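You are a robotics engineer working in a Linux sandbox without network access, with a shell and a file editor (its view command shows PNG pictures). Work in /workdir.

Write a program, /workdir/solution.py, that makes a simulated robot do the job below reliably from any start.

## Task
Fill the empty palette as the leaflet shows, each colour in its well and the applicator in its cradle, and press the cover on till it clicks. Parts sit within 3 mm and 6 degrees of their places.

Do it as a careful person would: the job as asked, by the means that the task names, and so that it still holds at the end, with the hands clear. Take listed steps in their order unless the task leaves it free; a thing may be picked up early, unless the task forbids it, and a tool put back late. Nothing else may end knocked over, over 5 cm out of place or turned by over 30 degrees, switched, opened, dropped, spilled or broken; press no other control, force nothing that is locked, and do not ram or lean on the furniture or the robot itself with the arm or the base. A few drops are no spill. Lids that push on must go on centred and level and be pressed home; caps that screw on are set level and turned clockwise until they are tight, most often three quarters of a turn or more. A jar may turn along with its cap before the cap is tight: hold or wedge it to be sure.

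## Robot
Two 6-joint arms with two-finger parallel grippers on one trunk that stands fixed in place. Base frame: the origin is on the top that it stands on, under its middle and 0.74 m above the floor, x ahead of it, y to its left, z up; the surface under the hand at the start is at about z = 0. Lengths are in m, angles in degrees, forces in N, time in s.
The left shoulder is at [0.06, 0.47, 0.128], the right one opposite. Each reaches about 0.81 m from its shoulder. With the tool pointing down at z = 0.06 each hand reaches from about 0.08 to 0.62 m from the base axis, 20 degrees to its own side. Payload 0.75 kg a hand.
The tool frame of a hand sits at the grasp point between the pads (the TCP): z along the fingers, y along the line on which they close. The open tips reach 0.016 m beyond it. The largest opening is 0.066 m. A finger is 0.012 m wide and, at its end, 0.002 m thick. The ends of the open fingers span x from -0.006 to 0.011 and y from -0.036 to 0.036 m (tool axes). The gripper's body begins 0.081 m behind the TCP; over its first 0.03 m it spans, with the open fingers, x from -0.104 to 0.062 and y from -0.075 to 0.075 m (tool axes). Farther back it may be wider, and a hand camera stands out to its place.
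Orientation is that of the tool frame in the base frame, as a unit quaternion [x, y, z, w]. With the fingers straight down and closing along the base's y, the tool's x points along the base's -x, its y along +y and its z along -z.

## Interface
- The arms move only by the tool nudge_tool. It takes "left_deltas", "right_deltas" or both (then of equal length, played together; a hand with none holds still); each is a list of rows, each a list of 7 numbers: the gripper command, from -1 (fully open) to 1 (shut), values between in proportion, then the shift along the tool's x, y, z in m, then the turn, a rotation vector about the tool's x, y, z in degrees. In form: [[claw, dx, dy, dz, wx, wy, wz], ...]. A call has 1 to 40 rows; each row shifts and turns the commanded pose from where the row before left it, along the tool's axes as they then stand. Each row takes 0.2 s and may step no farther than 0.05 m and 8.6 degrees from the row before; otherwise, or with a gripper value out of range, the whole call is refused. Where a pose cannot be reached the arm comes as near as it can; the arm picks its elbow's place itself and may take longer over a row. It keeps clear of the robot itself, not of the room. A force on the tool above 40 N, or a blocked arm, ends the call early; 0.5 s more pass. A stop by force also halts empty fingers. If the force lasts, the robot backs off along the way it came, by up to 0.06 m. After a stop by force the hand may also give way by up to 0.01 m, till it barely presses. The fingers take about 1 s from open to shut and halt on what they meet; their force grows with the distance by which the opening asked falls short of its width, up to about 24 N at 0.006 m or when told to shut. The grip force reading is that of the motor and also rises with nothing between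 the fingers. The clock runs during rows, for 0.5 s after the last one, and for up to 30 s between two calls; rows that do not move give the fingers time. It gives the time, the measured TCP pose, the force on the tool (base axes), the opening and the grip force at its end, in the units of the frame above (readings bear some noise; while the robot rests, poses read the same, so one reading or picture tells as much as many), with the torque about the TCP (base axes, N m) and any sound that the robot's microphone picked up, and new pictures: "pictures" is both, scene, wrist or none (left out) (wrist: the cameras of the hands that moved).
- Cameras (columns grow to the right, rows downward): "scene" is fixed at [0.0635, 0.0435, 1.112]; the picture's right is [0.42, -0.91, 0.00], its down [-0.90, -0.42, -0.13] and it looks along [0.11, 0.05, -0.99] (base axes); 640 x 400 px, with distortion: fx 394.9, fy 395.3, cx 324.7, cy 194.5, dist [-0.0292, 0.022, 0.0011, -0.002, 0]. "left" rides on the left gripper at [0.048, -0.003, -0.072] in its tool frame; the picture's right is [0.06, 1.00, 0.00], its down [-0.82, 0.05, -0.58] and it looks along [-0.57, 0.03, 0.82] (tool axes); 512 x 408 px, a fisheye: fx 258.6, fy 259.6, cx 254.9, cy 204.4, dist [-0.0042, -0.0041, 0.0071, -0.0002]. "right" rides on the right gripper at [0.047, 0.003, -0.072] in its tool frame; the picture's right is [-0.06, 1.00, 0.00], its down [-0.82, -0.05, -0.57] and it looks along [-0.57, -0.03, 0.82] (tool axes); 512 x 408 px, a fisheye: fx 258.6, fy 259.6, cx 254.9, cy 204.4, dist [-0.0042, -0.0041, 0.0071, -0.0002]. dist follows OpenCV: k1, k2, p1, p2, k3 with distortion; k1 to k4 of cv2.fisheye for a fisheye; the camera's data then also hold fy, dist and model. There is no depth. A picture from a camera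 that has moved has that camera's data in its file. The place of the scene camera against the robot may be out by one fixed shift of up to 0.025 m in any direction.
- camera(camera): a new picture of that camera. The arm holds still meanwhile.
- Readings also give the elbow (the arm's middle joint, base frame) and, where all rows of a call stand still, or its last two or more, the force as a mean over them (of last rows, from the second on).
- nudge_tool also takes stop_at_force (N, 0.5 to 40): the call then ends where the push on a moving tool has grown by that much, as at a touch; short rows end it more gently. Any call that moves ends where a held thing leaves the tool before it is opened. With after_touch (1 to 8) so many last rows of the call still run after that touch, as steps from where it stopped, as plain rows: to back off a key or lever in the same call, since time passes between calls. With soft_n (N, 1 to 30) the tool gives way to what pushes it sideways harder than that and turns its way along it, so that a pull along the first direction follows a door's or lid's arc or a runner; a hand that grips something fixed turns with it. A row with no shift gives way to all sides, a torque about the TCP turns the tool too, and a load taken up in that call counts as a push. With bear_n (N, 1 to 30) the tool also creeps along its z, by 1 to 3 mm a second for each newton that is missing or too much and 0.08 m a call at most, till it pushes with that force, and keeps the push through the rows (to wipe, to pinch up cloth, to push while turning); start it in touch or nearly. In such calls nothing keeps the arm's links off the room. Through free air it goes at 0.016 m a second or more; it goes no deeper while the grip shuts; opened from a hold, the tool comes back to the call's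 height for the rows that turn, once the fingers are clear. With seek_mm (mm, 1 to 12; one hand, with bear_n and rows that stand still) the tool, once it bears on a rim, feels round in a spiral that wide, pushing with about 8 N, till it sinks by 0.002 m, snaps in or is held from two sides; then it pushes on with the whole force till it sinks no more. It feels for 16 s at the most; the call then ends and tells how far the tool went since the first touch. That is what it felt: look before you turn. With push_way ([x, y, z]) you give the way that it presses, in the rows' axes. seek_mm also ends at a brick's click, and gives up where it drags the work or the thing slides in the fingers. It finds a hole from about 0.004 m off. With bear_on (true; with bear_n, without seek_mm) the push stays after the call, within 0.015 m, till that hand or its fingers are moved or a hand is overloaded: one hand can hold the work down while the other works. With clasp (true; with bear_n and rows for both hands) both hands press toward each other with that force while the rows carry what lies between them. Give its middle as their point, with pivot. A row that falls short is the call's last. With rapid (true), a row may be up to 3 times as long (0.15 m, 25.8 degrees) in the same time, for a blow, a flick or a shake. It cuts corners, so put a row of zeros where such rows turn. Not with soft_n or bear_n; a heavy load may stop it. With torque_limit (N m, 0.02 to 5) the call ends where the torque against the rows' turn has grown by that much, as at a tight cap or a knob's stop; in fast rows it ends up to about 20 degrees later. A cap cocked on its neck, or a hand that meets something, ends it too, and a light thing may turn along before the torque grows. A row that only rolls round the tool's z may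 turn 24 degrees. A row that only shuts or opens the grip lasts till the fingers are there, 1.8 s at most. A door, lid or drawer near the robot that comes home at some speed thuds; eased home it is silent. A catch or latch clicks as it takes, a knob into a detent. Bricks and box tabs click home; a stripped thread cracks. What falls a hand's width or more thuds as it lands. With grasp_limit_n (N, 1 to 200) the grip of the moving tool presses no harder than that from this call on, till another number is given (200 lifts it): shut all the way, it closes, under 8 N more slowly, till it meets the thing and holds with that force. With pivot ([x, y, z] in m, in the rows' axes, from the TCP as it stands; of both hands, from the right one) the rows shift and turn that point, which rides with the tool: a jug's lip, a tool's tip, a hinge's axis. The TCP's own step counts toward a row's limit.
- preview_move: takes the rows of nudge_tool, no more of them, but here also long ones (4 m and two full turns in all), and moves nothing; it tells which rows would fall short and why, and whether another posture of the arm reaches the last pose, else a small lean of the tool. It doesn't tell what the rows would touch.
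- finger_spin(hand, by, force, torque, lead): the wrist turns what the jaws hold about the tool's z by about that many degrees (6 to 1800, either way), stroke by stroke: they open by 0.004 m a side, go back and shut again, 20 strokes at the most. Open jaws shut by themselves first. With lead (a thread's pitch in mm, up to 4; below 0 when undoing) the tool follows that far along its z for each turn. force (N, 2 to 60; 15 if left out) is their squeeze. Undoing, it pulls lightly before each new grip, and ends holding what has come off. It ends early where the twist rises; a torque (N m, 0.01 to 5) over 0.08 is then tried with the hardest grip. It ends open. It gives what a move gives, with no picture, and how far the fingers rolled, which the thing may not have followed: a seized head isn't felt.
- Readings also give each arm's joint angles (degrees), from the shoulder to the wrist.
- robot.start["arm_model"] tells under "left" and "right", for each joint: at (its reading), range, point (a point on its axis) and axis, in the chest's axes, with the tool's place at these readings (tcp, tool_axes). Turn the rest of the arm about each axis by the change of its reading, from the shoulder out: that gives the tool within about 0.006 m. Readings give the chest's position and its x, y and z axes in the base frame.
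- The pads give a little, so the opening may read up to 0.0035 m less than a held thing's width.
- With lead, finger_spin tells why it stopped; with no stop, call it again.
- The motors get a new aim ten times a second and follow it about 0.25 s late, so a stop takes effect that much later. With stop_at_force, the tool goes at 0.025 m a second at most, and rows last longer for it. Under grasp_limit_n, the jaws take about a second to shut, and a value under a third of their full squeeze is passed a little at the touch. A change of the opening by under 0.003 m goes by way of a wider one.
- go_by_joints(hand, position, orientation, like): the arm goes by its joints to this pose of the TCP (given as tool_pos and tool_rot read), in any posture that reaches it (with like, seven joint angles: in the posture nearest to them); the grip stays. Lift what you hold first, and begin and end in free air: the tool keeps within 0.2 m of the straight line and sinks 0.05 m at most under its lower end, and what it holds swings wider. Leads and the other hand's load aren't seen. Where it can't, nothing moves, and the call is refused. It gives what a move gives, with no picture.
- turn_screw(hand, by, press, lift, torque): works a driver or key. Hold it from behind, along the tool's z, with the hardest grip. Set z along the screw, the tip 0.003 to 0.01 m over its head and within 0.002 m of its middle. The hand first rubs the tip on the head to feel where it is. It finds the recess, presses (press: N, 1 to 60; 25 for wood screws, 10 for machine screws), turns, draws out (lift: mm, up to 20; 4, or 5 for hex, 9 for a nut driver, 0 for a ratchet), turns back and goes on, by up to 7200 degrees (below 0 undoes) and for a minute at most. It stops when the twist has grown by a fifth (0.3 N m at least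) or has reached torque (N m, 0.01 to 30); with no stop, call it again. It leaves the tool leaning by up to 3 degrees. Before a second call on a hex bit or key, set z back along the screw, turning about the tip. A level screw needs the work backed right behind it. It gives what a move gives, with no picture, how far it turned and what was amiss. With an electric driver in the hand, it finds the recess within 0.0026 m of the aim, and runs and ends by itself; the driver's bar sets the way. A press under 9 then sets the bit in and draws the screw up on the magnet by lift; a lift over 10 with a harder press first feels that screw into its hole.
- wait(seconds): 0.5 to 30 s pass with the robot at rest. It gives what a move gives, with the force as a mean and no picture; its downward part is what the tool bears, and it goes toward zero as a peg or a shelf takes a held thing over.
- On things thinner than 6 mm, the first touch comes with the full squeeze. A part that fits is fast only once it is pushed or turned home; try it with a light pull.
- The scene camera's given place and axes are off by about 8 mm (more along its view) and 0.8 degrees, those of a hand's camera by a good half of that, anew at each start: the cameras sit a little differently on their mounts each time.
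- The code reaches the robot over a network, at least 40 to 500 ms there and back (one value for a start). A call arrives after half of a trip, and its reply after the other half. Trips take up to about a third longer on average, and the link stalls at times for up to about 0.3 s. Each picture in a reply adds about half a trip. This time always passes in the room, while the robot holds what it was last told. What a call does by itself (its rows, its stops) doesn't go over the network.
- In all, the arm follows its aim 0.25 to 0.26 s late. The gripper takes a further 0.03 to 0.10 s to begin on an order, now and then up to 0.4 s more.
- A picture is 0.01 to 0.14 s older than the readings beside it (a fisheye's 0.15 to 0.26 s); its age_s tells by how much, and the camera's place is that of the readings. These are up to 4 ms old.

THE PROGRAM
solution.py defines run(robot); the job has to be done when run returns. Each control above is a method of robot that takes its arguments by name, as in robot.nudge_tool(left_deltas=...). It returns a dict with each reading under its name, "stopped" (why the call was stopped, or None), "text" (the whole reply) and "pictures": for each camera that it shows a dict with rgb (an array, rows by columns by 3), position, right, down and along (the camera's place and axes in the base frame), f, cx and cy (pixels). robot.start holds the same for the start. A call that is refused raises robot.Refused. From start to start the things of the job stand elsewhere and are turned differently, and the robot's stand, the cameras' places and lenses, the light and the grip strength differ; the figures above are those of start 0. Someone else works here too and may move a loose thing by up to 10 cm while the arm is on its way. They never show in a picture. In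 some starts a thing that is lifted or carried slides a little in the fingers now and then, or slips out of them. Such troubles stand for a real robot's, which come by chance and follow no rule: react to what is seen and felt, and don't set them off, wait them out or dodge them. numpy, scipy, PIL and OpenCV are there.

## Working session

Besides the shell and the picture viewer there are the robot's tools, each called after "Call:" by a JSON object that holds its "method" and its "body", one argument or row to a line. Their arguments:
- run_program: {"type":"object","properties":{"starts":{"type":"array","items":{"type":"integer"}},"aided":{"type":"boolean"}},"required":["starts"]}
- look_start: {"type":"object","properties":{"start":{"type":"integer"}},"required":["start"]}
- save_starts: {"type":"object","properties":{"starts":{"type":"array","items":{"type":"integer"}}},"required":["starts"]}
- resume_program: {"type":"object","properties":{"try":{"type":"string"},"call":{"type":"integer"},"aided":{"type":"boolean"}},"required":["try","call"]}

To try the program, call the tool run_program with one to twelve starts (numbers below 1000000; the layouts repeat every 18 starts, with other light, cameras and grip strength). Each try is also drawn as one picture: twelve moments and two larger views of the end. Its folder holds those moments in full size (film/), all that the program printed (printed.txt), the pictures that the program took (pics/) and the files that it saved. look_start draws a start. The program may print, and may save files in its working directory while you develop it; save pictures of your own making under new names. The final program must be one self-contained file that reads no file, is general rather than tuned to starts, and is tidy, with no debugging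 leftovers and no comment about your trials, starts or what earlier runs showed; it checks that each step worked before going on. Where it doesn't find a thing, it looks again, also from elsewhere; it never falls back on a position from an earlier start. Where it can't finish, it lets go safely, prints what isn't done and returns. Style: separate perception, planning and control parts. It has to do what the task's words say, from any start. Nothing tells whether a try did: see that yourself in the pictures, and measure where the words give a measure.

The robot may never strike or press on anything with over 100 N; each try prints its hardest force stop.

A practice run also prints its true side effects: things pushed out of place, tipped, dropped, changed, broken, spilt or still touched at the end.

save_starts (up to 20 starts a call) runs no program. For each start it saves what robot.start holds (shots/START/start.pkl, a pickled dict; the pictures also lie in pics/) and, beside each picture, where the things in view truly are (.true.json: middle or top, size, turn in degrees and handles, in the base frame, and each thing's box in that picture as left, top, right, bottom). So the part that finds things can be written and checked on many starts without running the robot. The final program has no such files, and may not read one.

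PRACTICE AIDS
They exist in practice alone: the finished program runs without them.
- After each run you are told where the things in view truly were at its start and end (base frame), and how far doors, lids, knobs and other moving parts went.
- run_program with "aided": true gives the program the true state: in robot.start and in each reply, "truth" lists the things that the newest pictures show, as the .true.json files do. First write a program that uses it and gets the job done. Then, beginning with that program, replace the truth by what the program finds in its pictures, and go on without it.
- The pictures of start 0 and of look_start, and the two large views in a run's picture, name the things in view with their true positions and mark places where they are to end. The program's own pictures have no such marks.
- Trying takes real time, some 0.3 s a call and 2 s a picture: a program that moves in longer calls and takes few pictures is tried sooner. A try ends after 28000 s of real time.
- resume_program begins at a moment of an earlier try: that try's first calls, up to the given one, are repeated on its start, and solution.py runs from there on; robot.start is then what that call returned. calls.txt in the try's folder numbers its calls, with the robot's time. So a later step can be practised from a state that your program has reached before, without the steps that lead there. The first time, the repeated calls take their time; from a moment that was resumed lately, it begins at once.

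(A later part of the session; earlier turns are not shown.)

```bash
cd /workdir && cat src/a_head.py src/c_table.py src/c_tparts.py
```

```text
"""Fill an eyeshadow palette as its leaflet shows, add the applicator and press the cover on.

The arms are soft and their readings are off by centimetres, so every grasp and every placing is
steered by the hand cameras. The palette doubles as the target on which the arms are calibrated.

Parts: geometry, the kit's dimensions, perception, planning, control, the job.
Lengths are in metres; angles are in radians unless a name or comment says degrees.
"""
from dataclasses import dataclass
from functools import cached_property
from itertools import product

import cv2
import numpy as np
from scipy.ndimage import gaussian_filter1d
from scipy.optimize import linear_sum_assignment
from scipy.spatial.transform import Rotation

# ----------------------------------------------------------------------------------------------
# Geometry
# ----------------------------------------------------------------------------------------------

UP = np.array([0.0, 0.0, 1.0])
inv = np.linalg.inv
norm = np.linalg.norm


def rigid(rotation=None, position=(0, 0, 0)):
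    pose = np.eye(4)
    if rotation is not None:
        left, _, right = np.linalg.svd(rotation)
        pose[:3, :3] = left @ right
    pose[:3, 3] = position
    return pose


def twist(vector):
    """The pose with shift vector[:3] and rotation vector vector[3:]."""
    pose = np.eye(4)
    pose[:3, :3] = cv2.Rodrigues(np.array(vector[3:6], float))[0]
    pose[:3, 3] = vector[:3]
    return pose


def untwist(pose):
    return np.r_[pose[:3, 3], Rotation.from_matrix(pose[:3, :3]).as_rotvec()]


def flat(x, y, yaw, z=0.0):
    """The pose of a thing that lies level."""
    return twist([x, y, z, 0, 0, yaw])


def shifted(pose, shift):
    return twist([*shift, 0, 0, 0]) @ pose


def carry(pose, points):
    return np.asarray(points, float) @ pose[:3, :3].T + pose[:3, 3]


def gap(goal, pose):
    """Shift and rotation vector, in base axes, that lead from pose to goal."""
    turn = Rotation.from_matrix(goal[:3, :3] @ pose[:3, :3].T).as_rotvec()
    return np.r_[goal[:3, 3] - pose[:3, 3], turn]


def far_apart(pose, other):
    """Whether two sightings of a thing differ by more than the cameras' errors explain."""
    return norm(gap(pose, other) * [1, 1, 1, 0, 0, 0.05]) > 0.015


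def heading(vector):
    return np.arctan2(vector[1], vector[0])


def wrap(angle, period=2 * np.pi):
    return (angle + period / 2) % period - period / 2


def level(pose, z):
    """The pose laid flat at height z."""
    return flat(*pose[:2, 3], heading(pose[:3, 0]), z)


def unit(vectors):
    return vectors / (norm(vectors, axis=-1, keepdims=True) + 1e-12)


def ring(count):
    angles = np.arange(count) * 2 * np.pi / count
    return np.c_[np.cos(angles), np.sin(angles), np.zeros(count)]


def along(start, end, shares):
    return np.asarray(start, float) + np.outer(shares, np.subtract(end, start))


def at_height(eye, point, z):
    """Where the line of sight from eye through point meets the height z."""
    return eye + (point - eye) * (z - eye[2]) / (point[2] - eye[2])


def triangulate(first_eye, first, eye, point):
    """The place on the line of sight to point that also lies on an earlier one, near point's height."""
    apart, higher = (at_height(eye, point, z) - at_height(first_eye, first, z) for z in point[2] + np.array([0, 1]))
    slope = higher - apart
    return at_height(eye, point, point[2] - slope @ apart / (slope @ slope + 0.15))


def rectangle(half, spacing=0.003):
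    """Points along the outline of a level rectangle around the origin."""
    corners = np.array([[1, 1, 0], [-1, 1, 0], [-1, -1, 0], [1, -1, 0]]) * [*half, 0]
    return np.vstack([along(a, b, np.linspace(0, 1, int(norm(b - a) / spacing) + 1, endpoint=False))
                      for a, b in zip(corners, np.roll(corners, -1, 0))])


def beyond(pose, half, points):
    """How far points lie outside the rectangle around pose, seen from above; below zero inside."""
    outside = np.abs(carry(inv(pose), points)[..., :2]) - half
    return norm(np.maximum(outside, 0), axis=-1) + np.minimum(outside.max(-1), 0)


def jacobian(function, x, step=1e-6):
    value = function(x)
    return value, np.stack([(function(x + step * e) - value) / step for e in np.eye(len(x))], 1)


def robust_fit(residuals, spread, scales):
    """Gauss-Newton from zero with Cauchy weights, one step for each of the scales.

    spread is the prior deviation of each parameter. Gives the parameters, the residuals and
    the information matrix.
    """
    prior = np.diag(1.0 / np.square(spread))
    x = np.zeros(len(spread))
    for scale in scales:
        error, slope = jacobian(residuals, x)
        weighted = slope / (1 + (error / scale) ** 2)[:, None] / scale ** 2
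        information = slope.T @ weighted + prior
        x = x - np.linalg.solve(information, weighted.T @ error + prior @ x)
    return x, residuals(x), information


# ----------------------------------------------------------------------------------------------
# Dimensions of the kit and of the hand
# ----------------------------------------------------------------------------------------------

PAN_RADIUS, PAN_HEIGHT, POWDER_RADIUS = 0.015, 0.013, 0.0137
TRAY_FLOOR, TRAY_RIM, RIM_WIDTH = 0.004, 0.010, 0.005
PAN_TRAY_HALF, COVER_TRAY_HALF = np.array([0.125, 0.125]), np.array([0.120, 0.125])

# The looks of the shades: warmth and greenness against the palette's deck, lightness against
# the table around, and sheen.
SHADES = {
    "cream": (0.05, 0.03, 0.26, 0.04), "yellow": (1.50, 0.65, -0.25, 0.06),
    "orange": (1.45, 0.22, -0.40, 0.06), "red": (1.11, -0.74, -0.71, 0.06),
    "pink": (0.11, -0.32, 0.11, 0.05), "purple": (-0.41, -0.79, -0.46, 0.05),
    "blue": (-1.35, -0.13, -0.52, 0.05), "teal": (-1.41, 0.63, -0.46, 0.06),
    "green": (0.14, 0.77, -0.62, 0.05), "brown": (0.55, -0.06, -0.78, 0.05),
    "grey": (-0.15, -0.02, -0.09, 0.04), "black": (-0.09, -0.02, -1.23, 0.06),
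    "white": (-0.13, -0.02, 0.29, 0.03), "gold": (1.58, 0.58, -0.61, 0.20)}
DECK_TINT = (0.17, 0.013)

# The palette's frame: origin under its middle, x along the rows, the cradle towards -y.
# The wells are numbered in reading order, which is also the order of the leaflet's steps.
DECK_Z, FLOOR_Z = 0.011, 0.007
WELL_RADIUS, INLAY_RADIUS = 0.0154, 0.0138
SEATED_TOP = FLOOR_Z + PAN_HEIGHT
LATTICE = np.array([[(column - 1.5) * 0.046, 0.0103 + (1 - row) * 0.042, 0.0]
                    for row in range(-1, 4) for column in range(-1, 5)])
WELLS = LATTICE.reshape(5, 6, 3)[1:4, 1:5].reshape(12, 3)
BETWEEN_WELLS = (WELLS[[0, 1, 2, 4, 5, 6]] + WELLS[[5, 6, 7, 9, 10, 11]]) / 2
PALETTE_HALF = np.array([0.100, 0.082])
CRADLE, CRADLE_AXIS_Z = np.array([0.0, -0.0645, 0.0]), 0.0165

APPLICATOR_RADIUS, HANDLE_LENGTH, APPLICATOR_LENGTH = 0.0045, 0.078, 0.130

# The cover's frame: origin in the middle of its lower edge, x along its length.
COVER_WALL, FRAME_HEIGHT, COVER_HEIGHT, COVER_SEAT_Z = 0.003, 0.017, 0.019, 0.005
KNOB_RADIUS, KNOB_MIDDLE, KNOB_TOP = 0.010, 0.030, 0.040

# The leaflet leans back by LEAFLET_LEAN for each unit of height.
LEAFLET_HALF, LEAFLET_HEIGHT, LEAFLET_LEAN = 0.21, 0.265, 0.5
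# Its drawing of the palette from above: where on its face, how large, and how its inks differ
# from the powders.
DRAWING_MIDDLE, DRAWING_SCALE = (0.151, 0.0685, 0.0), 0.45
PRINT_GAIN, PRINT_OFFSET = (1.5, 1.5, 1.4), (0.0, 0.01, 0.13)

# A hand's frame is the tool frame, moved along x to the middle of the fingertips.
TIP_X, TIP_Z, TIP_HALF_WIDTH = 0.0035, 0.016, 0.0054
# The edges that bound a finger as its camera sees it: hand's frame, y counted from the pad.
FINGER_EDGES = [((-0.0069, 0.0005, 0.012), (-0.0168, 0.0034, -0.013)),
                ((-0.0032, 0.0001, TIP_Z), (0.0032, 0.0, TIP_Z)),
                ((0.0060, 0.0008, 0.0128), (0.0107, 0.0103, -0.0096))]
FINGER_OUTLINE = [(0.0054, 0, TIP_Z), (-0.0054, 0, TIP_Z), (-0.040, 0.003, -0.070),
                  (-0.030, 0.080, -0.080), (0.018, 0.080, -0.040), (0.016, 0.028, -0.026),
                  (0.013, 0.015, -0.021)]
FULL_OPENING = 0.066


# The robot's own posts on the table (x, y, radius, height), and the walls to its sides.
POSTS = [(0.0, 0.0, 0.030, 2.0), (0.0, 0.0, 0.050, 0.04),
         *[(0.06, y, *size) for y in (0.47, -0.47) for size in ((0.070, 0.20), (0.108, 0.02))]]
WALL_Y = 0.555

# ----------------------------------------------------------------------------------------------
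# Perception: what is known of the things on the table
# ----------------------------------------------------------------------------------------------

class Pan:
    """A loose pan and the sightings of it."""

    def __init__(self, top, sightings):
        self.top, self.sightings, self.misses = top, sightings, 0
        self.closeness = 0.0

    @property
    def look(self):
        weights = [(0.2 if disc.clipped else 1) * disc.support / max(norm(disc.centre - disc.eye), 0.25) ** 3
                   for disc in self.sightings]
        return np.average([disc.look for disc in self.sightings], 0, weights)

    def resembles(self, disc):
        return norm((disc.look - self.look) * [1, 2, 0.6, 0]) < 0.3 + 0.15 * norm(self.look[:2])

    def add(self, disc, top):
        closeness = norm(top - disc.eye) ** -6
        self.closeness = closeness + 0.5 * self.closeness
        self.top = self.top + (top - self.top) * closeness / self.closeness
        self.top[2] = top[2]
        self.sightings.append(disc)
        self.misses = 0


class Table:
    """Where the things lie, as the pictures so far have shown."""

    def __init__(self, calibration):
        self.calibration = calibration
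        self.trays, self.pans = [], []
        self.leaflet = self.cover = self.applicator = None
        self.contents = [None] * len(WELLS)

    @property
    def palette(self):
        return self.calibration.palette

    @property
    def filled(self):
        return np.array([shade is not None for shade in self.contents])

    def see_palette(self, view, held=None, search=False):
        """The palette's pose in this view and the information in it, or None.

        held are points that outline what the hand holds. Without search the palette is only
        looked for where it was last seen.
        """
        picture, tuned = self.calibration.picture(view), self.calibration.tuned
        if held is not None:
            picture.hide(held, 3)
        fit = fit_palette(picture, self.palette, self.filled) if view.side in tuned else None
        if fit and norm(gap(fit[0], self.palette) * [1, 1, 0, 0, 0, 0.1]) > 0.008:
            fit = fit_palette(picture, fit[0], self.filled, whole=True)
        if not fit and search:
            fit = find_palette(picture, self.filled, self.palette if tuned else None)
        return fit

    def take_survey(self, pictures):
        """Take in pictures that together show the whole table."""
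        chart = TableMap(pictures)
        self.trays = [(pose, half) for pose, half in
                      ((chart.pan_tray(), PAN_TRAY_HALF), (chart.cover_tray(), COVER_TRAY_HALF)) if pose is not None]
        leaflet, self.cover = chart.leaflet(), chart.cover()
        self.leaflet = self.leaflet if leaflet is None else leaflet
        if self.cover is not None:
            self.cover[2, 3] = self.floor(self.cover[:3, 3])
        self.applicator = None
        for picture in pictures:
            self.take_pans(picture)
        sightings = [(norm(pose[:3, 3] - picture.eye), pose) for picture in pictures
                     for pose in self.applicators(picture, picture.eye, 1.3 * picture.eye[2])]
        if sightings:
            self.applicator = min(sightings, key=lambda sighting: sighting[0])[1]

    def floor(self, point):
        """The height of what a thing at this point rests on."""
        if beyond(self.palette, PALETTE_HALF, point) < 0:
            return DECK_Z
        return TRAY_FLOOR if any(beyond(pose, half, point) < 0 for pose, half in self.trays) else 0.0

    def pan_top(self, disc):
        """The middle of the top of the pan that this disc shows."""
        seated = at_height(disc.eye, disc.centre, SEATED_TOP)
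        if norm(carry(self.palette, WELLS + SEATED_TOP * UP) - seated, axis=1).min() < 0.002:
            return seated
        return at_height(disc.eye, disc.centre, self.floor(disc.centre) + PAN_HEIGHT)

    def in_sight(self, eye, point):
        """Whether nothing tall stands at point or between it and eye."""
        return point[0] > -0.05 and self.room(along(point, eye, np.linspace(0, 0.7, 30)), cover=False) > 0.003

    def may_be_pan(self, disc, discs):
        if disc.dark and any(other.dark and 0 < norm(other.centre - disc.centre) < 0.068 for other in discs):
            return False
        if self.cover is not None and beyond(self.cover, PALETTE_HALF, disc.centre) < 0:
            return False
        if beyond(self.palette, PALETTE_HALF, disc.centre) < 0 and norm(disc.centre - disc.eye) > 0.26:
            return False
        apart = norm(carry(self.palette, WELLS)[:, :2] - at_height(disc.eye, disc.centre, 0.015)[:2], axis=1)
        if apart.min() < 0.012 and (self.filled[apart.argmin()] or disc.dark and apart.min() < 0.008):
            return False
        return self.in_sight(disc.eye, disc.centre) and shade_costs(disc.look).min() < 11

    def take_pans(self, picture):
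        """Bring the list of loose pans up to date with a picture."""
        discs = find_discs(picture)
        discs = [disc for disc in discs if self.may_be_pan(disc, discs)]
        for pan in list(self.pans):
            away = norm(pan.top - picture.eye)
            near = [disc for disc in discs
                    if norm(self.pan_top(disc) - pan.top) < 0.022 and pan.resembles(disc)]
            in_plain_view = (away < 1.5 * picture.eye[2] and self.in_sight(picture.eye, pan.top)
                             and picture.shows(picture.pixels(pan.top + 0.02 * ring(8))).all())
            disc = near[0] if near else measure_disc(picture, pan.top) if in_plain_view else None
            if near or disc and disc.support > 0.5 and pan.resembles(disc) and norm(disc.centre - pan.top) < 0.012:
                pan.add(disc, self.pan_top(disc))
                discs = [other for other in discs if other not in near]
            elif in_plain_view:
                pan.misses += 2 if away < 0.2 else 1
                if pan.misses >= 2:
                    self.pans.remove(pan)
        for disc in discs:
            self.pans.append(Pan(self.pan_top(disc), []))
            self.pans[-1].add(disc, self.pan_top(disc))

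    def pan_of(self, shade):
        """The loose pan of this shade, or None; each shade is given to one pan at the most."""
        if not self.pans:
            return None
        wanted = [name not in self.contents for name in SHADES]
        costs = np.array([shade_costs(pan.look) + 2 / len(pan.sightings) for pan in self.pans])
        costs = np.where(wanted, np.minimum(costs, 10), 10)
        for pan, index in zip(*linear_sum_assignment(costs)):
            if list(SHADES)[index] == shade and costs[pan, index] < 10:
                return self.pans[pan]
        return None

    def applicators(self, picture, around, reach):
        """Poses of what the picture shows like the applicator, resting on whatever is there."""
        poses = find_handles(picture, [*around[:2], self.floor(around) + APPLICATOR_RADIUS], reach)
        for pose in poses:
            pose[:3, 3] = at_height(picture.eye, pose[:3, 3], self.floor(pose[:3, 3]) + APPLICATOR_RADIUS)
        return [pose for pose in poses if self.in_sight(picture.eye, pose[:3, 3])]

    def room(self, points, cover=True):
        """The least distance from these points to the tall things: leaflet, posts, walls and cover."""
        points = np.asarray(points)
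        rooms = [WALL_Y - np.abs(points[:, 1])]
        for x, y, radius, height in POSTS:
            rooms.append(np.maximum(norm(points[:, :2] - (x, y), axis=1) - radius, points[:, 2] - height))
        if self.leaflet is not None:
            x, y, z = carry(inv(self.leaflet), points).T
            rooms.append(np.max([(LEAFLET_LEAN * z - x) / np.hypot(1, LEAFLET_LEAN),
                                 np.abs(y) - LEAFLET_HALF, z - LEAFLET_HEIGHT], 0))
        if cover and self.cover is not None:
            above = points[:, 2] - self.cover[2, 3]
            rooms.append(np.maximum(beyond(self.cover, PALETTE_HALF, points), above - COVER_HEIGHT))
            rooms.append(np.maximum(beyond(self.cover, (0, 0), points) - KNOB_RADIUS, above - KNOB_TOP))
        return np.min(rooms)

    def low_edges(self, but):
        """Points along the upper edges of the low things, leaving out the one that lies at but."""
        applicator = rectangle((APPLICATOR_LENGTH / 2, APPLICATOR_RADIUS)) + APPLICATOR_RADIUS * UP
        tops = [pan.top for pan in self.pans] + list(carry(self.palette, WELLS[self.filled] + SEATED_TOP * UP))
        things = [(rigid(None, top), PAN_RADIUS * ring(24)) for top in tops]
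        things += [(self.applicator, applicator), (self.cover, rectangle(PALETTE_HALF) + COVER_HEIGHT * UP)]
        edges = [carry(pose, outline) for pose, outline in things
                 if pose is not None and norm(pose[:2, 3] - but[:2]) > 0.005]
        edges += [carry(pose, rectangle(half - inset) + TRAY_RIM * UP)
                  for pose, half in self.trays for inset in (0, RIM_WIDTH)]
        return np.vstack([*edges, carry(self.palette, rectangle(PALETTE_HALF) + DECK_Z * UP)])

# ----------------------------------------------------------------------------------------------
# Perception: the parts to be fitted
# ----------------------------------------------------------------------------------------------

ALL_ROUND = np.radians(np.arange(0, 360, 15))
BOTH_WAYS = ALL_ROUND[::12]


class Part:
    """A part: how it is held, where it belongs and how it is seen.

    place     its pose in the palette's frame
    spins     turns about the vertical that leave it looking the same
    turns     headings of the hand against it
    foot      the height of its underside, and
    depths    those of the fingertips (the best first), over the origin of its frame
    width     the opening that the fingers read when they hold it
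    openings  those for taking it and for letting it go
    tilt      the hand's tilt (degrees) at which it is seated most surely
    """

    def __init__(self, table):
        self.table = table

    def outline(self, pose):
        return carry(pose, rectangle(self.half, 0.015) + self.foot * UP)

    def resting(self, pose):
        """The pose lowered onto whatever is under it."""
        return level(pose, self.table.floor(pose[:3, 3]) - self.foot)

    def hides(self, pose):
        """Points around what the part hides from the camera."""
        return self.outline(pose)


class PanPart(Part):
    spins = turns = ALL_ROUND
    half, foot, depths = (PAN_RADIUS, PAN_RADIUS), -PAN_HEIGHT, (-0.0085, -0.006)
    width, openings, squeeze, tilt = 0.0285, (0.047, 0.037), 200, -20
    pick_looks, place_looks = (0.055, 0.022), (0.021, 0.009)

    def __init__(self, table, well, shade):
        super().__init__(table)
        self.well, self.shade, self.name = well, shade, f"the {shade} pan"
        self.place = rigid(None, WELLS[well] + SEATED_TOP * UP)
        self.pan = None

    def pose(self):
        self.pan = self.table.pan_of(self.shade)
        return None if self.pan is None else rigid(None, self.pan.top)

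    def spot(self, picture):
        self.table.take_pans(picture)
        return self.pose()

    def refine(self, picture, pose):
        fitted, support = fit_disc(picture, pose)
        return fitted if support > 0.4 else None

    refine_held = refine

    def hides(self, pose):
        return carry(pose, np.vstack([PAN_RADIUS * ring(16) + z * UP for z in (0, self.foot)]))

    def see_seated(self, pictures):
        return fit_seated_disc(pictures)

    def misfit(self, pose):
        """A pan caught on the rim of its well leans, and its top is higher."""
        return max(norm(pose[:2, 3]) / 0.0025, (norm(pose[:2, 2]) / 0.08 + pose[2, 3] / 0.0011) / 2)

    def note_taken(self):
        self.table.pans = [pan for pan in self.table.pans if pan is not self.pan]

    def note_loose(self, pose):
        self.table.contents[self.well] = None
        self.table.pans.append(Pan(pose[:3, 3].copy(), self.pan.sightings))

    def note_seated(self):
        self.table.contents[self.well] = self.shade


class ApplicatorPart(Part):
    name, place = "the applicator", rigid(None, CRADLE + CRADLE_AXIS_Z * UP)
    spins = turns = BOTH_WAYS
    half, foot, depths = (APPLICATOR_LENGTH / 2, APPLICATOR_RADIUS), -APPLICATOR_RADIUS, (-0.004,)
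    width, openings, squeeze, tilt = 0.008, (0.024, 0.015), 15, -10
    pick_looks, place_looks = (0.060, 0.025), (0.022, 0.010)

    def pose(self):
        return self.table.applicator

    def spot(self, picture):
        before = self.table.applicator
        around = picture.eye if before is None else before[:3, 3]
        poses = self.table.applicators(picture, around, 0.2)
        if not poses:
            return None
        pose = min(poses, key=lambda pose: norm(pose[:3, 3] - around))
        turned = before is not None and pose[:3, 0] @ before[:3, 0] < 0
        self.table.applicator = pose @ flat(0, 0, np.pi * turned)
        return self.table.applicator

    def refine(self, picture, pose):
        return self.spot(picture)

    def refine_held(self, picture, pose):
        slide = slide_of_handle(picture, pose)
        return None if slide is None else pose @ flat(slide, 0, 0)

    def see_seated(self, pictures):
        seen = [(*pose[:2, 3], wrap(heading(pose[:3, 0]), np.pi)) for picture in pictures
                for pose in find_handles(picture, np.zeros(3), 0.08)]
        return flat(*np.median(seen, 0)) if seen else None

    def misfit(self, pose):
        return max(norm(pose[:2, 3]) / 0.0022, abs(pose[1, 0]) / 0.04)

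    def note_taken(self):
        self.table.applicator = None

    def note_loose(self, pose):
        self.table.applicator = pose

    def note_seated(self):
        self.table.applicator = self.table.palette @ self.place


class CoverPart(Part):
    name, place = "the cover", rigid(None, COVER_SEAT_Z * UP)
    spins, turns = BOTH_WAYS, ALL_ROUND
    half, foot, depths = PALETTE_HALF, 0.0, (0.024,)
    width, openings, squeeze, tilt = 0.021, (0.04, 0.04), 200, 0
    pick_looks, place_looks = (0.105, 0.045), (0.033, 0.017)

    def pose(self):
        return self.table.cover

    def spot(self, picture):
        if self.table.cover is None:
            return None
        pose = fit_cover(picture, self.table.cover, [0.03, 0.03, 0.01, 0.03, 0.03, 0.2], (0.03, 0.012, 0.004))
        if pose is not None:
            self.table.cover = pose
        return pose

    def refine(self, picture, pose):
        return fit_cover(picture, pose, [0.004] * 3 + [0.03] * 3, (0.008, 0.003))

    def refine_held(self, picture, pose):
        return fit_cover(picture, pose, [0.001] * 3 + [0.05] * 3, (0.012, 0.006, 0.003))

    def hides(self, pose):
        return carry(pose, np.vstack([KNOB_RADIUS * ring(12) + z * UP for z in (COVER_HEIGHT, KNOB_TOP)]))

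    def note_taken(self):
        self.table.cover = None

    def note_loose(self, pose):
        self.table.cover = pose

    def note_seated(self):
        self.table.cover = self.table.palette @ self.place
```

```bash
cd /workdir && cat src/f_job.py
```

```text
# ----------------------------------------------------------------------------------------------
# The job
# ----------------------------------------------------------------------------------------------

TRIES = 9


@dataclass
class Load:
    """A part in a hand: its pose in the hand's frame, and where it was taken from."""
    part: Part
    grip: Grip
    in_hand: np.ndarray
    origin: np.ndarray
    misses: int = 0

    def hand_for(self, pose):
        return pose @ inv(self.in_hand)


class Job:
    def __init__(self, robot):
        self.calibration = Calibration(robot.start)
        self.table = Table(self.calibration)
        self.planner = Planner(self.table)
        self.arms = {side: Arm(robot, side, self.calibration) for side in SIDES}
        self.arm, self.load = self.arms["left"], None
        self.surveys = 0
        self.todo = ["the pans", "the applicator", "the cover"]

    def do(self):
        self.persist(self.survey)
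        shades = self.persist(self.read_leaflet)
        parts = [PanPart(self.table, well, shade) for well, shade in enumerate(shades)]
        parts += [ApplicatorPart(self.table), CoverPart(self.table)]
        self.todo = [part.name for part in parts]
        for part in parts:
            self.persist(self.install, part)
            self.todo.remove(part.name)

    def persist(self, step, *arguments):
        """Try a step until it works."""
        for tries_left in reversed(range(TRIES)):
            try:
                self.recover()
                return step(*arguments)
            except Setback as setback:
                print(f"Setback: {setback}")
                if not tries_left:
                    raise

    # Moving and looking

    def use(self, side):
        """Make this the working arm; the other one gets out of its way."""
        if side != self.arm.side:
            self.park()
            self.arm = self.arms[side]

    def park(self):
        self.arm.follow(self.route(high_pose(*REST[self.arm.side])))

    def route(self, goal):
        load = [self.load.part.outline(self.load.in_hand)] if self.load else []
        return self.planner.route(self.arm.side, self.arm.joints, goal, load)

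    def view_from(self, goal):
        view = self.arm.view(self.route(goal))
        self.check_load()
        return view

    def see_palette(self, view, search=False):
        """The palette's pose for the hand that took this view, or None; tunes the arm on it."""
        fit = self.table.see_palette(view, self.hidden_by_load(), search)
        return self.calibration.observe(view, *fit) if fit else None

    def hidden_by_load(self):
        return self.load.part.hides(self.arm.hand @ self.load.in_hand) if self.load else None

    def survey(self):
        """Look the whole table over, tune the arms on the palette and note where all things lie."""
        views, repeat, self.surveys = {}, self.surveys, self.surveys + 1
        for side in SIDES:
            self.use(side)
            self.arm.set_opening(FULL_OPENING)
            views[side] = [self.view_from(pose) for pose in self.planner.survey(side, repeat)]
            if side not in self.calibration.tuned and not self.calibration.take_mount(views[side]):
                raise Setback(f"the {side} fingers do not show in their camera")
        if not [view for side in SIDES for view in views[side] if self.see_palette(view, True) is not None]:
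            raise Setback("the palette does not show")
        for side in reversed(SIDES):
            self.use(side)
            close = [self.find_palette([(0.11, -50), (0.13, -20), (0.16, 0)]),
                     self.find_palette([(0.085, 50), (0.12, 30), (0.16, 0)])]
            self.calibration.take_cast(views[side] + close)
            views[side] += close
        self.table.take_survey([self.calibration.picture(view) for side in SIDES for view in views[side]])

    def find_palette(self, ways):
        """Look for the palette around where it was; gives the view that shows it."""
        for pose in self.planner.lookouts(self.arm.side, self.table.palette[:3, 3], ways):
            view = self.view_from(pose)
            if self.see_palette(view, search=True) is not None:
                return view
        raise Setback("the palette is not found")

    def read_leaflet(self):
        if self.table.leaflet is not None:
            self.use("right")
            for pose in self.planner.reading_poses():
                shades = read_leaflet(self.calibration.picture(self.view_from(pose)), self.table.leaflet)
                if shades:
                    return shades
        self.survey()
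        raise Setback("the leaflet cannot be read")

    def search(self, part, around):
        """Look for a part that is not where it was: first nearby, then everywhere."""
        if around is not None:
            self.use(self.planner.nearer_side(around))
            self.arm.set_opening(FULL_OPENING)
            for pose in self.planner.lookouts(self.arm.side, around, [(0.15, 0), (0.15, -70), (0.15, 70)]):
                if part.spot(self.calibration.picture(self.view_from(pose))) is not None:
                    return
        self.survey()

    # Handling

    def install(self, part):
        """Bring a part to its seat, by way of spots on the table where one grip will not do."""
        for _ in range(4):
            load = self.load
            source = self.arm.hand @ load.in_hand if load else part.pose()
            if source is None:
                self.survey()
                raise Setback(f"{part.name} is not found")
            plan = self.planner.relay if load and load.misses >= 3 else self.planner.move
            move = plan(part, source, load and load.grip, self.arm.side)
            if move is None:
                self.put_back() if load else self.survey()
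                raise Setback(f"no hand can bring {part.name} to its place")
            if not load:
                self.pick(part, source, move.grip)
            if move.spot is None:
                return self.seat(move.spin)
            self.set_down(move.spot @ flat(0, 0, move.spin))
        raise Setback(f"{part.name} does not get to its place")

    def sight(self, part, expected, grip):
        """Come down over a part, looking twice on the way; gives its pose as this hand will meet it."""
        arm, (high, low) = self.arm, part.pick_looks
        arm.set_opening(FULL_OPENING)
        lookout = self.planner.stepped_back(arm.side, grip.hand(expected), high)
        first = self.calibration.picture(self.view_from(lookout))
        spotted = part.spot(first)
        if spotted is None:
            self.search(part, expected[:3, 3])
        elif not far_apart(spotted, expected) and (rough := part.refine(first, spotted)) is not None:
            arm.set_opening(part.openings[0])
            above = [shifted(grip.hand(rough), height * UP) for height in ((high + low) / 2, low)]
            second = self.calibration.picture(arm.view(arm.path(*above)))
            pose = part.refine(second, rough)
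            if pose is not None and not far_apart(pose, rough):
                return rigid(pose[:3, :3], triangulate(first.eye, rough[:3, 3], second.eye, pose[:3, 3]))
        raise Setback(f"{part.name} is not where it was")

    def pick(self, part, expected, grip):
        self.use(grip.side)
        arm = self.arm
        self.planner.failed_hands.append(grip.hand(expected))
        pose = self.sight(part, expected, grip)
        hand = grip.hand(pose)
        arm.go(hand, within=0.0015, tries=3)
        if norm(gap(hand, arm.hand)[:3]) > 0.004:
            raise Setback(f"the fingers do not get down to {part.name}")
        arm.close(part.squeeze)
        in_hand = inv(arm.hand) @ pose
        in_hand[1, 3] = 0.0
        self.load = Load(part, grip, in_hand, pose)
        part.note_taken()
        self.check_load()
        arm.rise(0.022)
        self.check_load()
        self.planner.failed_hands.pop()

    def check_load(self):
        if self.load and abs(self.arm.opening - self.load.part.width) > 0.004:
            raise Setback(f"{self.load.part.name} is not in the fingers")

    def see_load(self, view):
        """Note how the part sits in the fingers by now."""
        load, hand = self.load, self.arm.hand
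        picture = self.calibration.picture(view, fingers_hidden=isinstance(load.part, CoverPart))
        pose = load.part.refine_held(picture, hand @ load.in_hand)
        if pose is not None:
            load.in_hand = inv(hand) @ pose

    def seat(self, spin):
        """Put the part in hand into its place in the palette, and check it."""
        arm, load, part = self.arm, self.load, self.load.part
        load.misses += 1
        place = part.place @ flat(0, 0, spin)
        seat = self.table.palette @ place
        for height in part.place_looks:
            above = shifted(load.hand_for(seat), height * UP)
            view = self.view_from(above) if height == part.place_looks[0] else arm.view(arm.path(above, step=0.01))
            self.check_load()
            self.see_load(view)
            palette = self.see_palette(view)
            if palette is None or norm(gap(palette @ place, seat)[:2]) > 0.012:
                self.planner.failed_hands.append(above)
                self.find_palette([(0.11, 0), (0.13, -50), (0.13, 50), (0.17, 0)])
                raise Setback("the palette is not where it was")
            seat = palette @ place
        hand = load.hand_for(seat)
        arm.go(shifted(hand, height * UP), within=0.001)
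        if isinstance(part, CoverPart):
            self.press_cover(hand)
            self.let_go(part.note_seated)
        else:
            self.press_in(hand)
            self.let_go(part.note_seated)
            self.check_seated(part, place, hand)

    def press_in(self, hand):
        self.arm.lower(shifted(hand, -0.002 * UP))
        if self.arm.hand[2, 3] > hand[2, 3] + 0.009:
            raise Setback(f"{self.load.part.name} does not go in")

    def press_cover(self, hand):
        """Land the cover squarely on the palette, then press it until it clicks."""
        arm = self.arm
        arm.sounds.clear()
        for _ in range(4):
            arm.lower(hand)
            error = gap(hand, arm.hand)
            if arm.heard("snap") or norm(error[:2]) + PALETTE_HALF[1] * abs(error[5]) < 0.0024:
                break
            arm.go(shifted(hand, 0.012 * UP), within=0.001)
        else:
            raise Setback("the cover does not land squarely")
        for _ in range(5):
            if not arm.heard("snap"):
                arm.push(0.004)
        if not arm.heard("snap"):
            raise Setback("the cover does not click")
        arm.push(0.003)

    def let_go(self, note):
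        arm, part = self.arm, self.load.part
        self.load = None
        note()
        arm.open(part.openings[1])
        arm.rise(0.025)

    def inspect(self, part, place):
        """How the part sits against its place, or None; looks from more sides while in doubt."""
        self.arm.set_opening(FULL_OPENING)
        pictures, pose = [], None
        for lookout in self.planner.inspections(self.arm.side, self.arm.hand, (self.table.palette @ place)[:3, 3]):
            view = self.view_from(lookout)
            palette = self.see_palette(view)
            if palette is not None:
                pictures.append(self.calibration.picture(view))
                pictures[-1].pose = inv(palette @ place) @ pictures[-1].pose
                pose = part.see_seated(pictures)
                if pose is not None and part.misfit(pose) < 0.35 * len(pictures):
                    break
        return pose

    def check_seated(self, part, place, hand):
        pose = self.inspect(part, place)
        if pose is None:
            self.find_palette([(0.11, 0), (0.13, -50), (0.13, 50), (0.17, 0)])
            pose = self.inspect(part, place)
        if pose is None or part.misfit(pose) > 1:
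            self.planner.failed_hands.append(hand)
            part.note_loose(self.table.palette @ place @ (np.eye(4) if pose is None else pose))
            raise Setback(f"{part.name} does not sit in its place")

    def set_down(self, pose):
        """Stand the part in hand on the table."""
        arm, load = self.arm, self.load
        self.see_load(self.view_from(shifted(load.hand_for(pose), 0.03 * UP)))
        arm.go(shifted(load.hand_for(pose), 0.008 * UP), within=0.003)
        arm.lower(shifted(load.hand_for(pose), -0.003 * UP))
        self.let_go(lambda: load.part.note_loose(load.part.resting(arm.hand @ load.in_hand)))

    def put_back(self):
        self.set_down(self.load.origin)

    def recover(self):
        """Note where a part that left the fingers must be, and lift the hand clear."""
        arm, load = self.arm, self.load
        if load and abs(arm.opening - load.part.width) > 0.004:
            self.load = None
            load.part.note_loose(load.part.resting(arm.hand @ load.in_hand))
            arm.open(max(load.part.openings[1], arm.opening + 0.006))
        if arm.hand[2, 3] < 0.055:
            arm.rise(0.065 - arm.hand[2, 3])

    def finish(self):
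        """Leave the hands empty and clear of the things."""
        if self.load:
            self.put_back()
        self.arm.set_opening(FULL_OPENING)
        self.park()


def run(robot):
    job = Job(robot)
    try:
        job.do()
    except (Setback, robot.Refused) as trouble:
        print(f"Giving up ({trouble}). Not done: {', '.join(job.todo)}.")
    try:
        job.persist(job.finish)
    except (Setback, robot.Refused) as trouble:
        print(f"The hand could not be withdrawn ({trouble}).")
```

```bash
cd /workdir && cat src/d_plan.py src/e_control.py
```

```text
# ----------------------------------------------------------------------------------------------
# Planning
# ----------------------------------------------------------------------------------------------

TILTS = (-20, -10, 0, 10, 20, 30)
LONGEST_REACH = 0.594
JOINT_MARGINS = np.radians([[10, 10], [10, 3], [20, 10], [60, 60], [110, 4], [12, 12]]) * [1, -1]
# Points on the gripper's body and on its camera, and on the fingers, in the hand's frame.
BODY = np.vstack([*(rectangle((0.083, 0.075), 0.025) + [-0.0245, 0, z] for z in (-0.081, -0.14)),
                  [(0.062, y, -0.06) for y in (-0.02, 0.02)]])
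FINGERS = np.array([(x, y, TIP_Z) for x in (-0.006, 0.006) for y in (-0.035, 0, 0.035)])
WELL_RIMS = WELLS[:, None] + PAN_RADIUS * ring(8) + 0.015 * UP

# Where the hands look at the table from, and where they wait: x, y, yaw and tilt in degrees.
SURVEY = {
    "right": [(0.36, -0.10, 30, -5), (0.32, -0.20, 50, -20), (0.20, -0.20, 90, -20),
              (0.24, -0.28, 80, -20), (0.24, -0.24, 20, -20)],
    "left": [(0.40, 0.42, -40, -20), (0.40, 0.28, 0, -20), (0.36, 0.28, -60, -20), (0.16, 0.20, -40, -20),
             (0.32, 0.20, -50, -20), (0.36, 0.16, -80, -10), (0.32, 0.06, -40, -5)]}
REST = {"right": (0.30, -0.40, 0, 0), "left": (0.30, 0.40, 0, 0)}


def hand_pose(tip, yaw, tilt=0.0):
    """The hand's pose with its fingertips at tip, pointing down and by tilt towards the heading yaw."""
    rotation = (flat(0, 0, yaw) @ twist([0, 0, 0, 0, np.pi - tilt, 0]))[:3, :3]
    return rigid(rotation, tip - TIP_Z * rotation[:, 2])


def high_pose(x, y, yaw, tilt):
    return hand_pose(np.array([x, y, 0.22]), *np.radians([yaw, tilt]))


def joint_path(calibration, side, origin, goals, step=0.04):
    """Joint readings that lead the hand through the goals, evenly in height, easing into each."""
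    path, start = [], calibration.hand(side, origin)
    for goal in goals:
        end = calibration.joints(side, goal)
        count = int(max(norm(gap(goal, start)[:3]) / step, np.abs(end - origin).max() / np.radians(7.5))) + 1
        easing = [0.5, 0.22, 0.07] if count > 1 else [0.3]
        for share in np.r_[np.arange(1, count), count - np.array(easing)] / count:
            joints = origin + share * (end - origin)
            pose = calibration.hand(side, joints)
            pose[2, 3] = start[2, 3] + share * (goal[2, 3] - start[2, 3])
            path.append(calibration.joints(side, pose, joints))
        path.append(end)
        origin, start = end, goal
    return path


@dataclass(frozen=True)
class Grip:
    """Which hand holds a part, and how: see Part for depth and turn."""
    side: str
    tilt: int
    depth: float
    turn: float

    def hand(self, pose):
        tilt = np.radians(self.tilt)
        tip = carry(pose, self.depth * UP) + TIP_HALF_WIDTH * abs(np.sin(tilt)) * UP
        return hand_pose(tip, heading(pose[:3, 0]) + self.turn, tilt)


@dataclass
class Move:
    """A part's way to its seat, turned there by spin, or to a spot where it is taken anew."""
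    cost: float
    grip: Grip
    spin: float
    spot: np.ndarray = None


@dataclass
class Stance:
    """A pose of a hand at a part, and how awkward it is."""
    planner: "Planner"
    side: str
    hand: np.ndarray
    cost: float
    roll: float = 0.0

    @cached_property
    def in_reach(self):
        return all(self.planner.in_reach(self.side, shifted(self.hand, z * UP)) for z in (0, 0.06))


class Planner:
    """Chooses hands, grips, routes and places to look from."""

    def __init__(self, table):
        self.table, self.calibration = table, table.calibration
        self.failed_hands = []

    def in_reach(self, side, hand):
        chain = self.calibration.chains[side]
        if norm(chain.wrist(hand)) > LONGEST_REACH + 0.02:
            return False
        joints = self.calibration.joints(side, hand)
        low, high = (chain.limits + JOINT_MARGINS).T
        met = np.abs(gap(hand, self.calibration.hand(side, joints))).max() < 1e-4
        return met and np.all((low < joints) & (joints < high))

    def stance(self, side, hand, part, opening, edges, field):
        """Rate a pose in which the fingers open or close around a part; wells should show in field."""
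        wrist = self.calibration.chains[side].wrist(hand)
        room = self.table.room(carry(hand, BODY)) if norm(wrist) < LONGEST_REACH else 0.0
        if room < 0.004:
            return Stance(self, side, hand, np.inf)
        x, y, z = np.abs(carry(inv(hand), edges) - TIP_Z * UP).T
        tips = hand[2, 3] + TIP_Z * hand[2, 2] - TIP_HALF_WIDTH * abs(hand[2, 0])
        finger_room = np.max([x - TIP_HALF_WIDTH - 0.4 * z, y - opening / 2 - 0.002 - 0.35 * z,
                              part.width / 2 - y, 2.5 * (tips - edges[:, 2])], 0).min(initial=1.0)
        yaw = heading(-hand[:3, 0])
        roll = wrap(yaw - heading(wrist))
        cost = (0.3 * abs(roll) + 2.5 * max(0, (norm(wrist) - 0.54) / 0.05) ** 2
                + 5 * max(0, 1 - finger_room / 0.006) ** 2 + 8 * max(0, 1 - room / 0.03) ** 2)
        for failed in self.failed_hands:
            if norm(failed[:2, 3] - hand[:2, 3]) < 0.015:
                cost += 5 * max(0, 1 - abs(wrap(yaw - heading(failed[:3, 0]), np.pi)) / 0.8)
        if field is not None:
            rims = carry(inv(shifted(hand, 0.012 * UP)) @ self.table.palette, WELL_RIMS)
            shares = field.shows(field.pixels(rims)).mean(1)
            cost += 0.25 * max(0, 5 - shares.sum()) ** 2 + 1.5 * max(0, 3 - np.sum(shares > 0.6))
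        return Stance(self, side, hand, cost, roll)

    def stances(self, part, pose, grip, opening, field=None):
        """Stances at a part all round, by the hand's turn against it."""
        edges = self.table.low_edges(but=pose[:3, 3])
        edges = edges[norm(edges - pose[:3, 3], axis=1) < 0.06]
        turns = ALL_ROUND if part.turns is ALL_ROUND else part.spins
        return [self.stance(grip.side, Grip(grip.side, grip.tilt, grip.depth, turn).hand(pose),
                            part, opening, edges, field) for turn in turns]

    def transfer(self, part, source, target, held, at_hand, seating):
        """The best move straight from source, or from the grip held, to target; or None."""
        fields = {side: self.calibration.field_of_view(side, part.width) for side in SIDES if seating}
        grips = [held] if held else [Grip(*style, 0.0) for style in product(SIDES, TILTS, part.depths)]
        options = []
        for grip in grips:
            places = self.stances(part, target, grip, part.openings[1], fields.get(grip.side))
            if all(place.cost == np.inf for place in places):
                continue
            picks = [None] if held else self.stances(part, source, grip, part.openings[0])
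            extra = 1.0 * (grip.side != at_hand) + 2.0 * (grip.depth != part.depths[0]) + 6.0 * (grip.tilt > 20)
            extra += 0.12 * abs(grip.tilt - part.tilt) if seating else 0.03 * abs(grip.tilt)
            for (pick, turn), spin in product(zip(picks, [held.turn] if held else part.turns), part.spins):
                place = places[round((turn + spin) / (2 * np.pi) * len(places)) % len(places)]
                stances = [place] if held else [pick, place]
                cost = extra + sum(stance.cost for stance in stances) + 0.25 * abs(stances[0].roll - place.roll)
                options.append((cost, grip, turn, spin, stances))
        for cost, grip, turn, spin, stances in sorted(options, key=lambda option: option[0]):
            if cost < np.inf and all(stance.in_reach for stance in stances):
                return Move(cost, Grip(grip.side, grip.tilt, grip.depth, turn), spin)
        return None

    def free_spots(self, part, near):
        """Poses at which the part could lie with room around it, those handy for both arms first."""
        table, radius = self.table, max(part.half)
        points = np.array(list(product(np.arange(0.12, 0.52, 0.02), np.arange(-0.42, 0.42, 0.02), [0.0])))
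        free = norm(points[:, None, :2] - table.low_edges(but=near)[::2, :2], axis=2).min(1) > radius + 0.025
        for pose in (table.palette, table.cover):
            if pose is not None:
                free &= beyond(pose, PALETTE_HALF, points) > radius + 0.03
        reaches = [norm((points - chain.shoulder)[:, :2], axis=1) for chain in self.calibration.chains.values()]
        order = np.argsort(np.maximum(np.max(reaches, 0), 0.53) + 0.1 * norm(points - near, axis=1))
        spots = []
        for point in points[order[free[order]]]:
            if table.room([point]) > radius + 0.06 and all(norm(point - other) > 0.035 for other in spots):
                spots.append(point)
        return [part.resting(flat(*spot[:2], 0)) for spot in spots]

    def relay(self, part, source, held, at_hand):
        """The best move to a spot from which another move leads to the seat, or None."""
        seat, best = self.table.palette @ part.place, None
        for spot in self.free_spots(part, source[:3, 3])[:12]:
            first = self.transfer(part, source, spot, held, at_hand, seating=False)
            second = first and self.transfer(part, spot, seat, None, None, seating=True)
            if second and (best is None or first.cost + second.cost < best.cost):
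                best = Move(first.cost + second.cost, first.grip, first.spin, spot)
                if best.cost < 7:
                    break
        return best

    def move(self, part, source, held, at_hand):
        """The next move that brings a part towards its seat, or None."""
        direct = self.transfer(part, source, self.table.palette @ part.place, held, at_hand, seating=True)
        if direct and direct.cost < 7:
            return direct
        relay = self.relay(part, source, held, at_hand)
        return relay if relay and (direct is None or relay.cost + 1.5 < direct.cost) else direct

    def route(self, side, joints, goal, load):
        """Joint readings that lead to the hand pose goal clear of all things, with the points load in hand."""
        start, points = self.calibration.hand(side, joints), np.vstack([BODY, FINGERS, *load])
        shoulder = self.calibration.chains[side].shoulder

        def room(hand):
            return self.table.room(carry(hand, points))

        def raised(hand, height):
            return shifted(hand, max(0.0, height - carry(hand, points)[:, 2].min()) * UP)

        def drawn_in(hand):
            out = (hand[:3, 3] - shoulder) * [1, 1, 0]
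            return shifted(hand, 0.34 * unit(out) - out)

        routes = []
        for height, early, late in product((0.04, 0.07, 0.11) if load else (0.06, 0.11), (0, 1), (0, 1)):
            first, last = raised(start, height), raised(goal, height)
            stops = [start, first, *[drawn_in(first)] * early, *[drawn_in(last)] * late, last]
            stops = [stop for before, stop in zip(stops, stops[1:])
                     if min(np.abs(gap(stop, other)).max() for other in (before, goal)) > 0.003]
            path = joint_path(self.calibration, side, joints, [*stops, goal])
            routes.append((min(room(self.calibration.hand(side, step)) for step in path), path))
            if routes[-1][0] > min(0.02, room(start), room(goal)) - 0.003:
                return path
        return max(routes, key=lambda route: route[0])[1]

    def survey(self, side, repeat):
        """Poses that show a side of the table; each repeat looks from a little elsewhere."""
        return [high_pose(x - 0.015 * min(repeat, 2), y, yaw + 12 * np.sin(2 * repeat), tilt)
                for x, y, yaw, tilt in SURVEY[side]]

    def lookouts(self, side, point, ways):
        """Poses that show a point; ways gives for each the height and the heading against the arm's."""
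        out = (point - self.calibration.chains[side].shoulder) * [1, 1, 0]
        for height, turn in ways:
            for back in np.arange(0.02, 0.2, 0.02):
                tip = point * [1, 1, 0] - back * unit(out) + height * UP
                hand = hand_pose(tip, heading(out) + np.radians(turn))
                stretch = norm(self.calibration.chains[side].wrist(hand))
                if stretch < 0.585 and self.table.room(carry(hand, BODY)) > 0.03 and self.in_reach(side, hand):
                    yield hand
                    break

    def stepped_back(self, side, hand, height):
        """A pose above and, as far as there is room, behind hand: it shows the same spot at a slant."""
        behind = unit(hand[:3, 0] * [1, 1, 0])
        for back in (0.09, 0.07, 0.05, 0.03):
            pose = shifted(hand, back * behind + height * UP)
            if (norm(self.calibration.chains[side].wrist(pose)) < LONGEST_REACH
                    and self.table.room(carry(pose, np.vstack([BODY, FINGERS]))) > 0.012 and self.in_reach(side, pose)):
                return pose
        return shifted(hand, height * UP)

    def inspections(self, side, hand, point):
        """Up to three poses, turned much like hand, that show a point at a slant from different sides."""
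        yaw, options = heading(-hand[:3, 0]), []
        for turn, bearing in product(np.radians(np.arange(-90, 91, 15)), np.radians([0, -75, 75])):
            eye = carry(flat(*point[:2], yaw + turn + bearing), (-0.11, 0, 0))
            pose = hand_pose(carry(flat(*eye[:2], yaw + turn), (0.045, 0, point[2] + 0.03)), yaw + turn)
            stretch = norm(self.calibration.chains[side].wrist(pose))
            if stretch < 0.585 and self.table.room(carry(pose, np.vstack([BODY, FINGERS]))) > 0.015:
                options.append((0.02 * abs(turn) + 0.01 * abs(bearing), eye, pose))
        eyes = []
        while options and len(eyes) < 3:
            merits = [min((norm(eye - other) for other in eyes), default=0) - cost for cost, eye, _ in options]
            _, eye, pose = options.pop(np.argmax(merits))
            if self.in_reach(side, pose):
                eyes.append(eye)
                yield pose

    def reading_poses(self):
        """Poses of the right hand that show the leaflet's drawing of the palette."""
        leaflet = self.table.leaflet
        for back, aside, tilt in ((0.06, 0, 42), (0.07, -0.04, 42), (0.08, 0.04, 45), (0.10, -0.02, 50)):
            tip = carry(leaflet, (-back, aside - DRAWING_MIDDLE[0], 0.14))
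            hand = hand_pose(tip, heading(leaflet[:3, 0]), np.radians(tilt))
            if self.in_reach("right", hand):
                yield hand

    def nearer_side(self, point):
        return min(SIDES, key=lambda side: norm(point - self.calibration.chains[side].shoulder))

# ----------------------------------------------------------------------------------------------
# Control
# ----------------------------------------------------------------------------------------------

class Setback(Exception):
    """A step did not work out; it can be tried again."""


class Arm:
    """Moves one hand by true poses, making up for the play that friction gives each joint.

    A joint rests at its command plus sag, less play in the direction in which it last moved.
    Both are learnt from the readings as the arm works.
    """
    PLAY = np.radians([0.3, 0.7, 0.55, 0.15, 0.15, 0.4])
    LEVERS = np.array([0.5, 0.5, 0.35, 0.15, 0.15, 0.08])

    def __init__(self, robot, side, calibration):
        self.robot, self.side, self.calibration = robot, side, calibration
        self.chain = calibration.chains[side]
        self.sounds = []
        self.take(robot.start)
        self.command = self.joints.copy()
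        self.sag, self.play, self.way = np.zeros(6), self.PLAY.copy(), np.zeros(6)
        self.claw = -1.0

    def take(self, reply):
        self.reply = reply
        self.sounds += [line for line in reply.get("text", "").splitlines() if line.startswith("heard")]
        read = np.radians(reply[f"{self.side}_joint angles"])[TURNING_JOINTS]
        self.joints = read + 0.25 * (self.chain.inverse(read_tool(reply, self.side), read) - read)

    @property
    def hand(self):
        return self.calibration.hand(self.side, self.joints)

    @property
    def opening(self):
        return self.reply[f"{self.side}_opening"]

    def heard(self, sound):
        return any(sound in line for line in self.sounds)

    def send(self, commands, hold=0, **options):
        """Command these joint angles one after the other, then stand still for hold rows."""
        rows, aim = [], self.chain.forward(self.command)
        for command in commands:
            goal = self.chain.forward(command)
            step = untwist(inv(aim) @ goal)
            count = int(max(norm(step[:3]) / 0.048, norm(step[3:]) / np.radians(8.4))) + 1
            for left in range(count, 0, -1):
                step = untwist(inv(aim) @ goal) / left
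                rows.append([self.claw, *step[:3].tolist(), *np.degrees(step[3:]).tolist()])
                aim = aim @ twist(step)
        rows += [[self.claw, 0, 0, 0, 0, 0, 0]] * hold
        for first in range(0, len(rows), 40):
            extra = options if first + 40 >= len(rows) else {}
            self.take(self.robot.nudge_tool(**{f"{self.side}_deltas": rows[first:first + 40]}, **extra))
            if self.reply["stopped"]:
                self.resume()
                raise Setback(f"the {self.side} arm was stopped: {self.reply['stopped']}")
        if len(commands):
            self.command = np.array(commands[-1])

    def resume(self):
        """After a stop the robot's aim is the pose that it reads."""
        self.command, self.way = self.joints.copy(), np.zeros(6)
        self.sag = np.radians([0, 0.5, 0, 0, 0.3, 0])

    def follow(self, path, free=True, **options):
        """Lead the joints through a list of wanted readings; free tells that nothing will be touched."""
        start, previous, way = self.joints, self.joints, self.way
        command, commands, driven = self.command, [], np.zeros(6, bool)
        for joints in path:
            moving = np.abs(joints - previous) * self.LEVERS > 0.0004
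            way = np.where(moving, np.sign(joints - previous), way)
            command = np.where(moving, joints - self.sag + way * self.play, command)
            previous, driven = np.where(moving, joints, previous), driven | moving
            commands.append(command)
        self.send(commands, **options)
        if free:
            self.learn(way, driven, np.abs(self.joints - start).max() < np.radians(4))
        self.way = way

    def learn(self, way, driven, short):
        surprise = driven * (self.joints - self.command - self.sag + way * self.play)
        turned_back = short & (way == -self.way) & (self.PLAY > np.radians(0.2))
        play = np.clip(self.play - 0.25 * turned_back * way * surprise, 0.6 * self.PLAY, 2 * self.PLAY)
        self.sag += np.array([1, 1, 0.9, 0.7, 0.7, 1]) * (surprise + way * (play - self.play))
        self.play = play

    def path(self, *goals, step=0.04):
        return joint_path(self.calibration, self.side, self.joints, goals, step)

    def go(self, goal, within, tries=3, step=0.01):
        """Bring the hand to a nearby goal through free air, to within a distance if it can."""
        for _ in range(tries):
            error = gap(goal, self.hand)
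            if norm(error[:3]) < within and norm(error[3:]) < 0.008 + 5 * within:
                break
            self.follow(self.path(goal, step=step))

    def lower(self, goal):
        """Move gently towards a goal, perhaps into contact."""
        self.follow(self.path(goal, step=0.005), free=False, hold=1)

    def steady(self):
        """Take the strain off the joints, or they creep when the fingers shake the arm."""
        self.send([self.joints - self.sag])
        self.way = np.zeros(6)

    def push(self, depth):
        """Aim the hand further down, against whatever holds it up."""
        deeper = self.calibration.joints(self.side, shifted(self.hand, -depth * UP), self.joints)
        self.send([self.command + deeper - self.joints], hold=2)

    def rise(self, height):
        self.follow(self.path(shifted(self.hand, height * UP), step=0.012))

    def view(self, path):
        """Follow a path and take a picture at rest."""
        self.follow(path, hold=2, pictures="wrist")
        return View(self.side, self.reply["pictures"][self.side], self.joints, self.opening)

    def set_opening(self, width):
        """The fingers go to this opening with the next move."""
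        self.claw = float(np.clip(1 - 2 * width / FULL_OPENING, -1, 1))

    def close(self, squeeze):
        self.steady()
        self.claw = 1.0
        self.send([], hold=3, grasp_limit_n=squeeze)

    def open(self, width):
        self.steady()
        self.set_opening(width)
        self.send([], hold=2)
```

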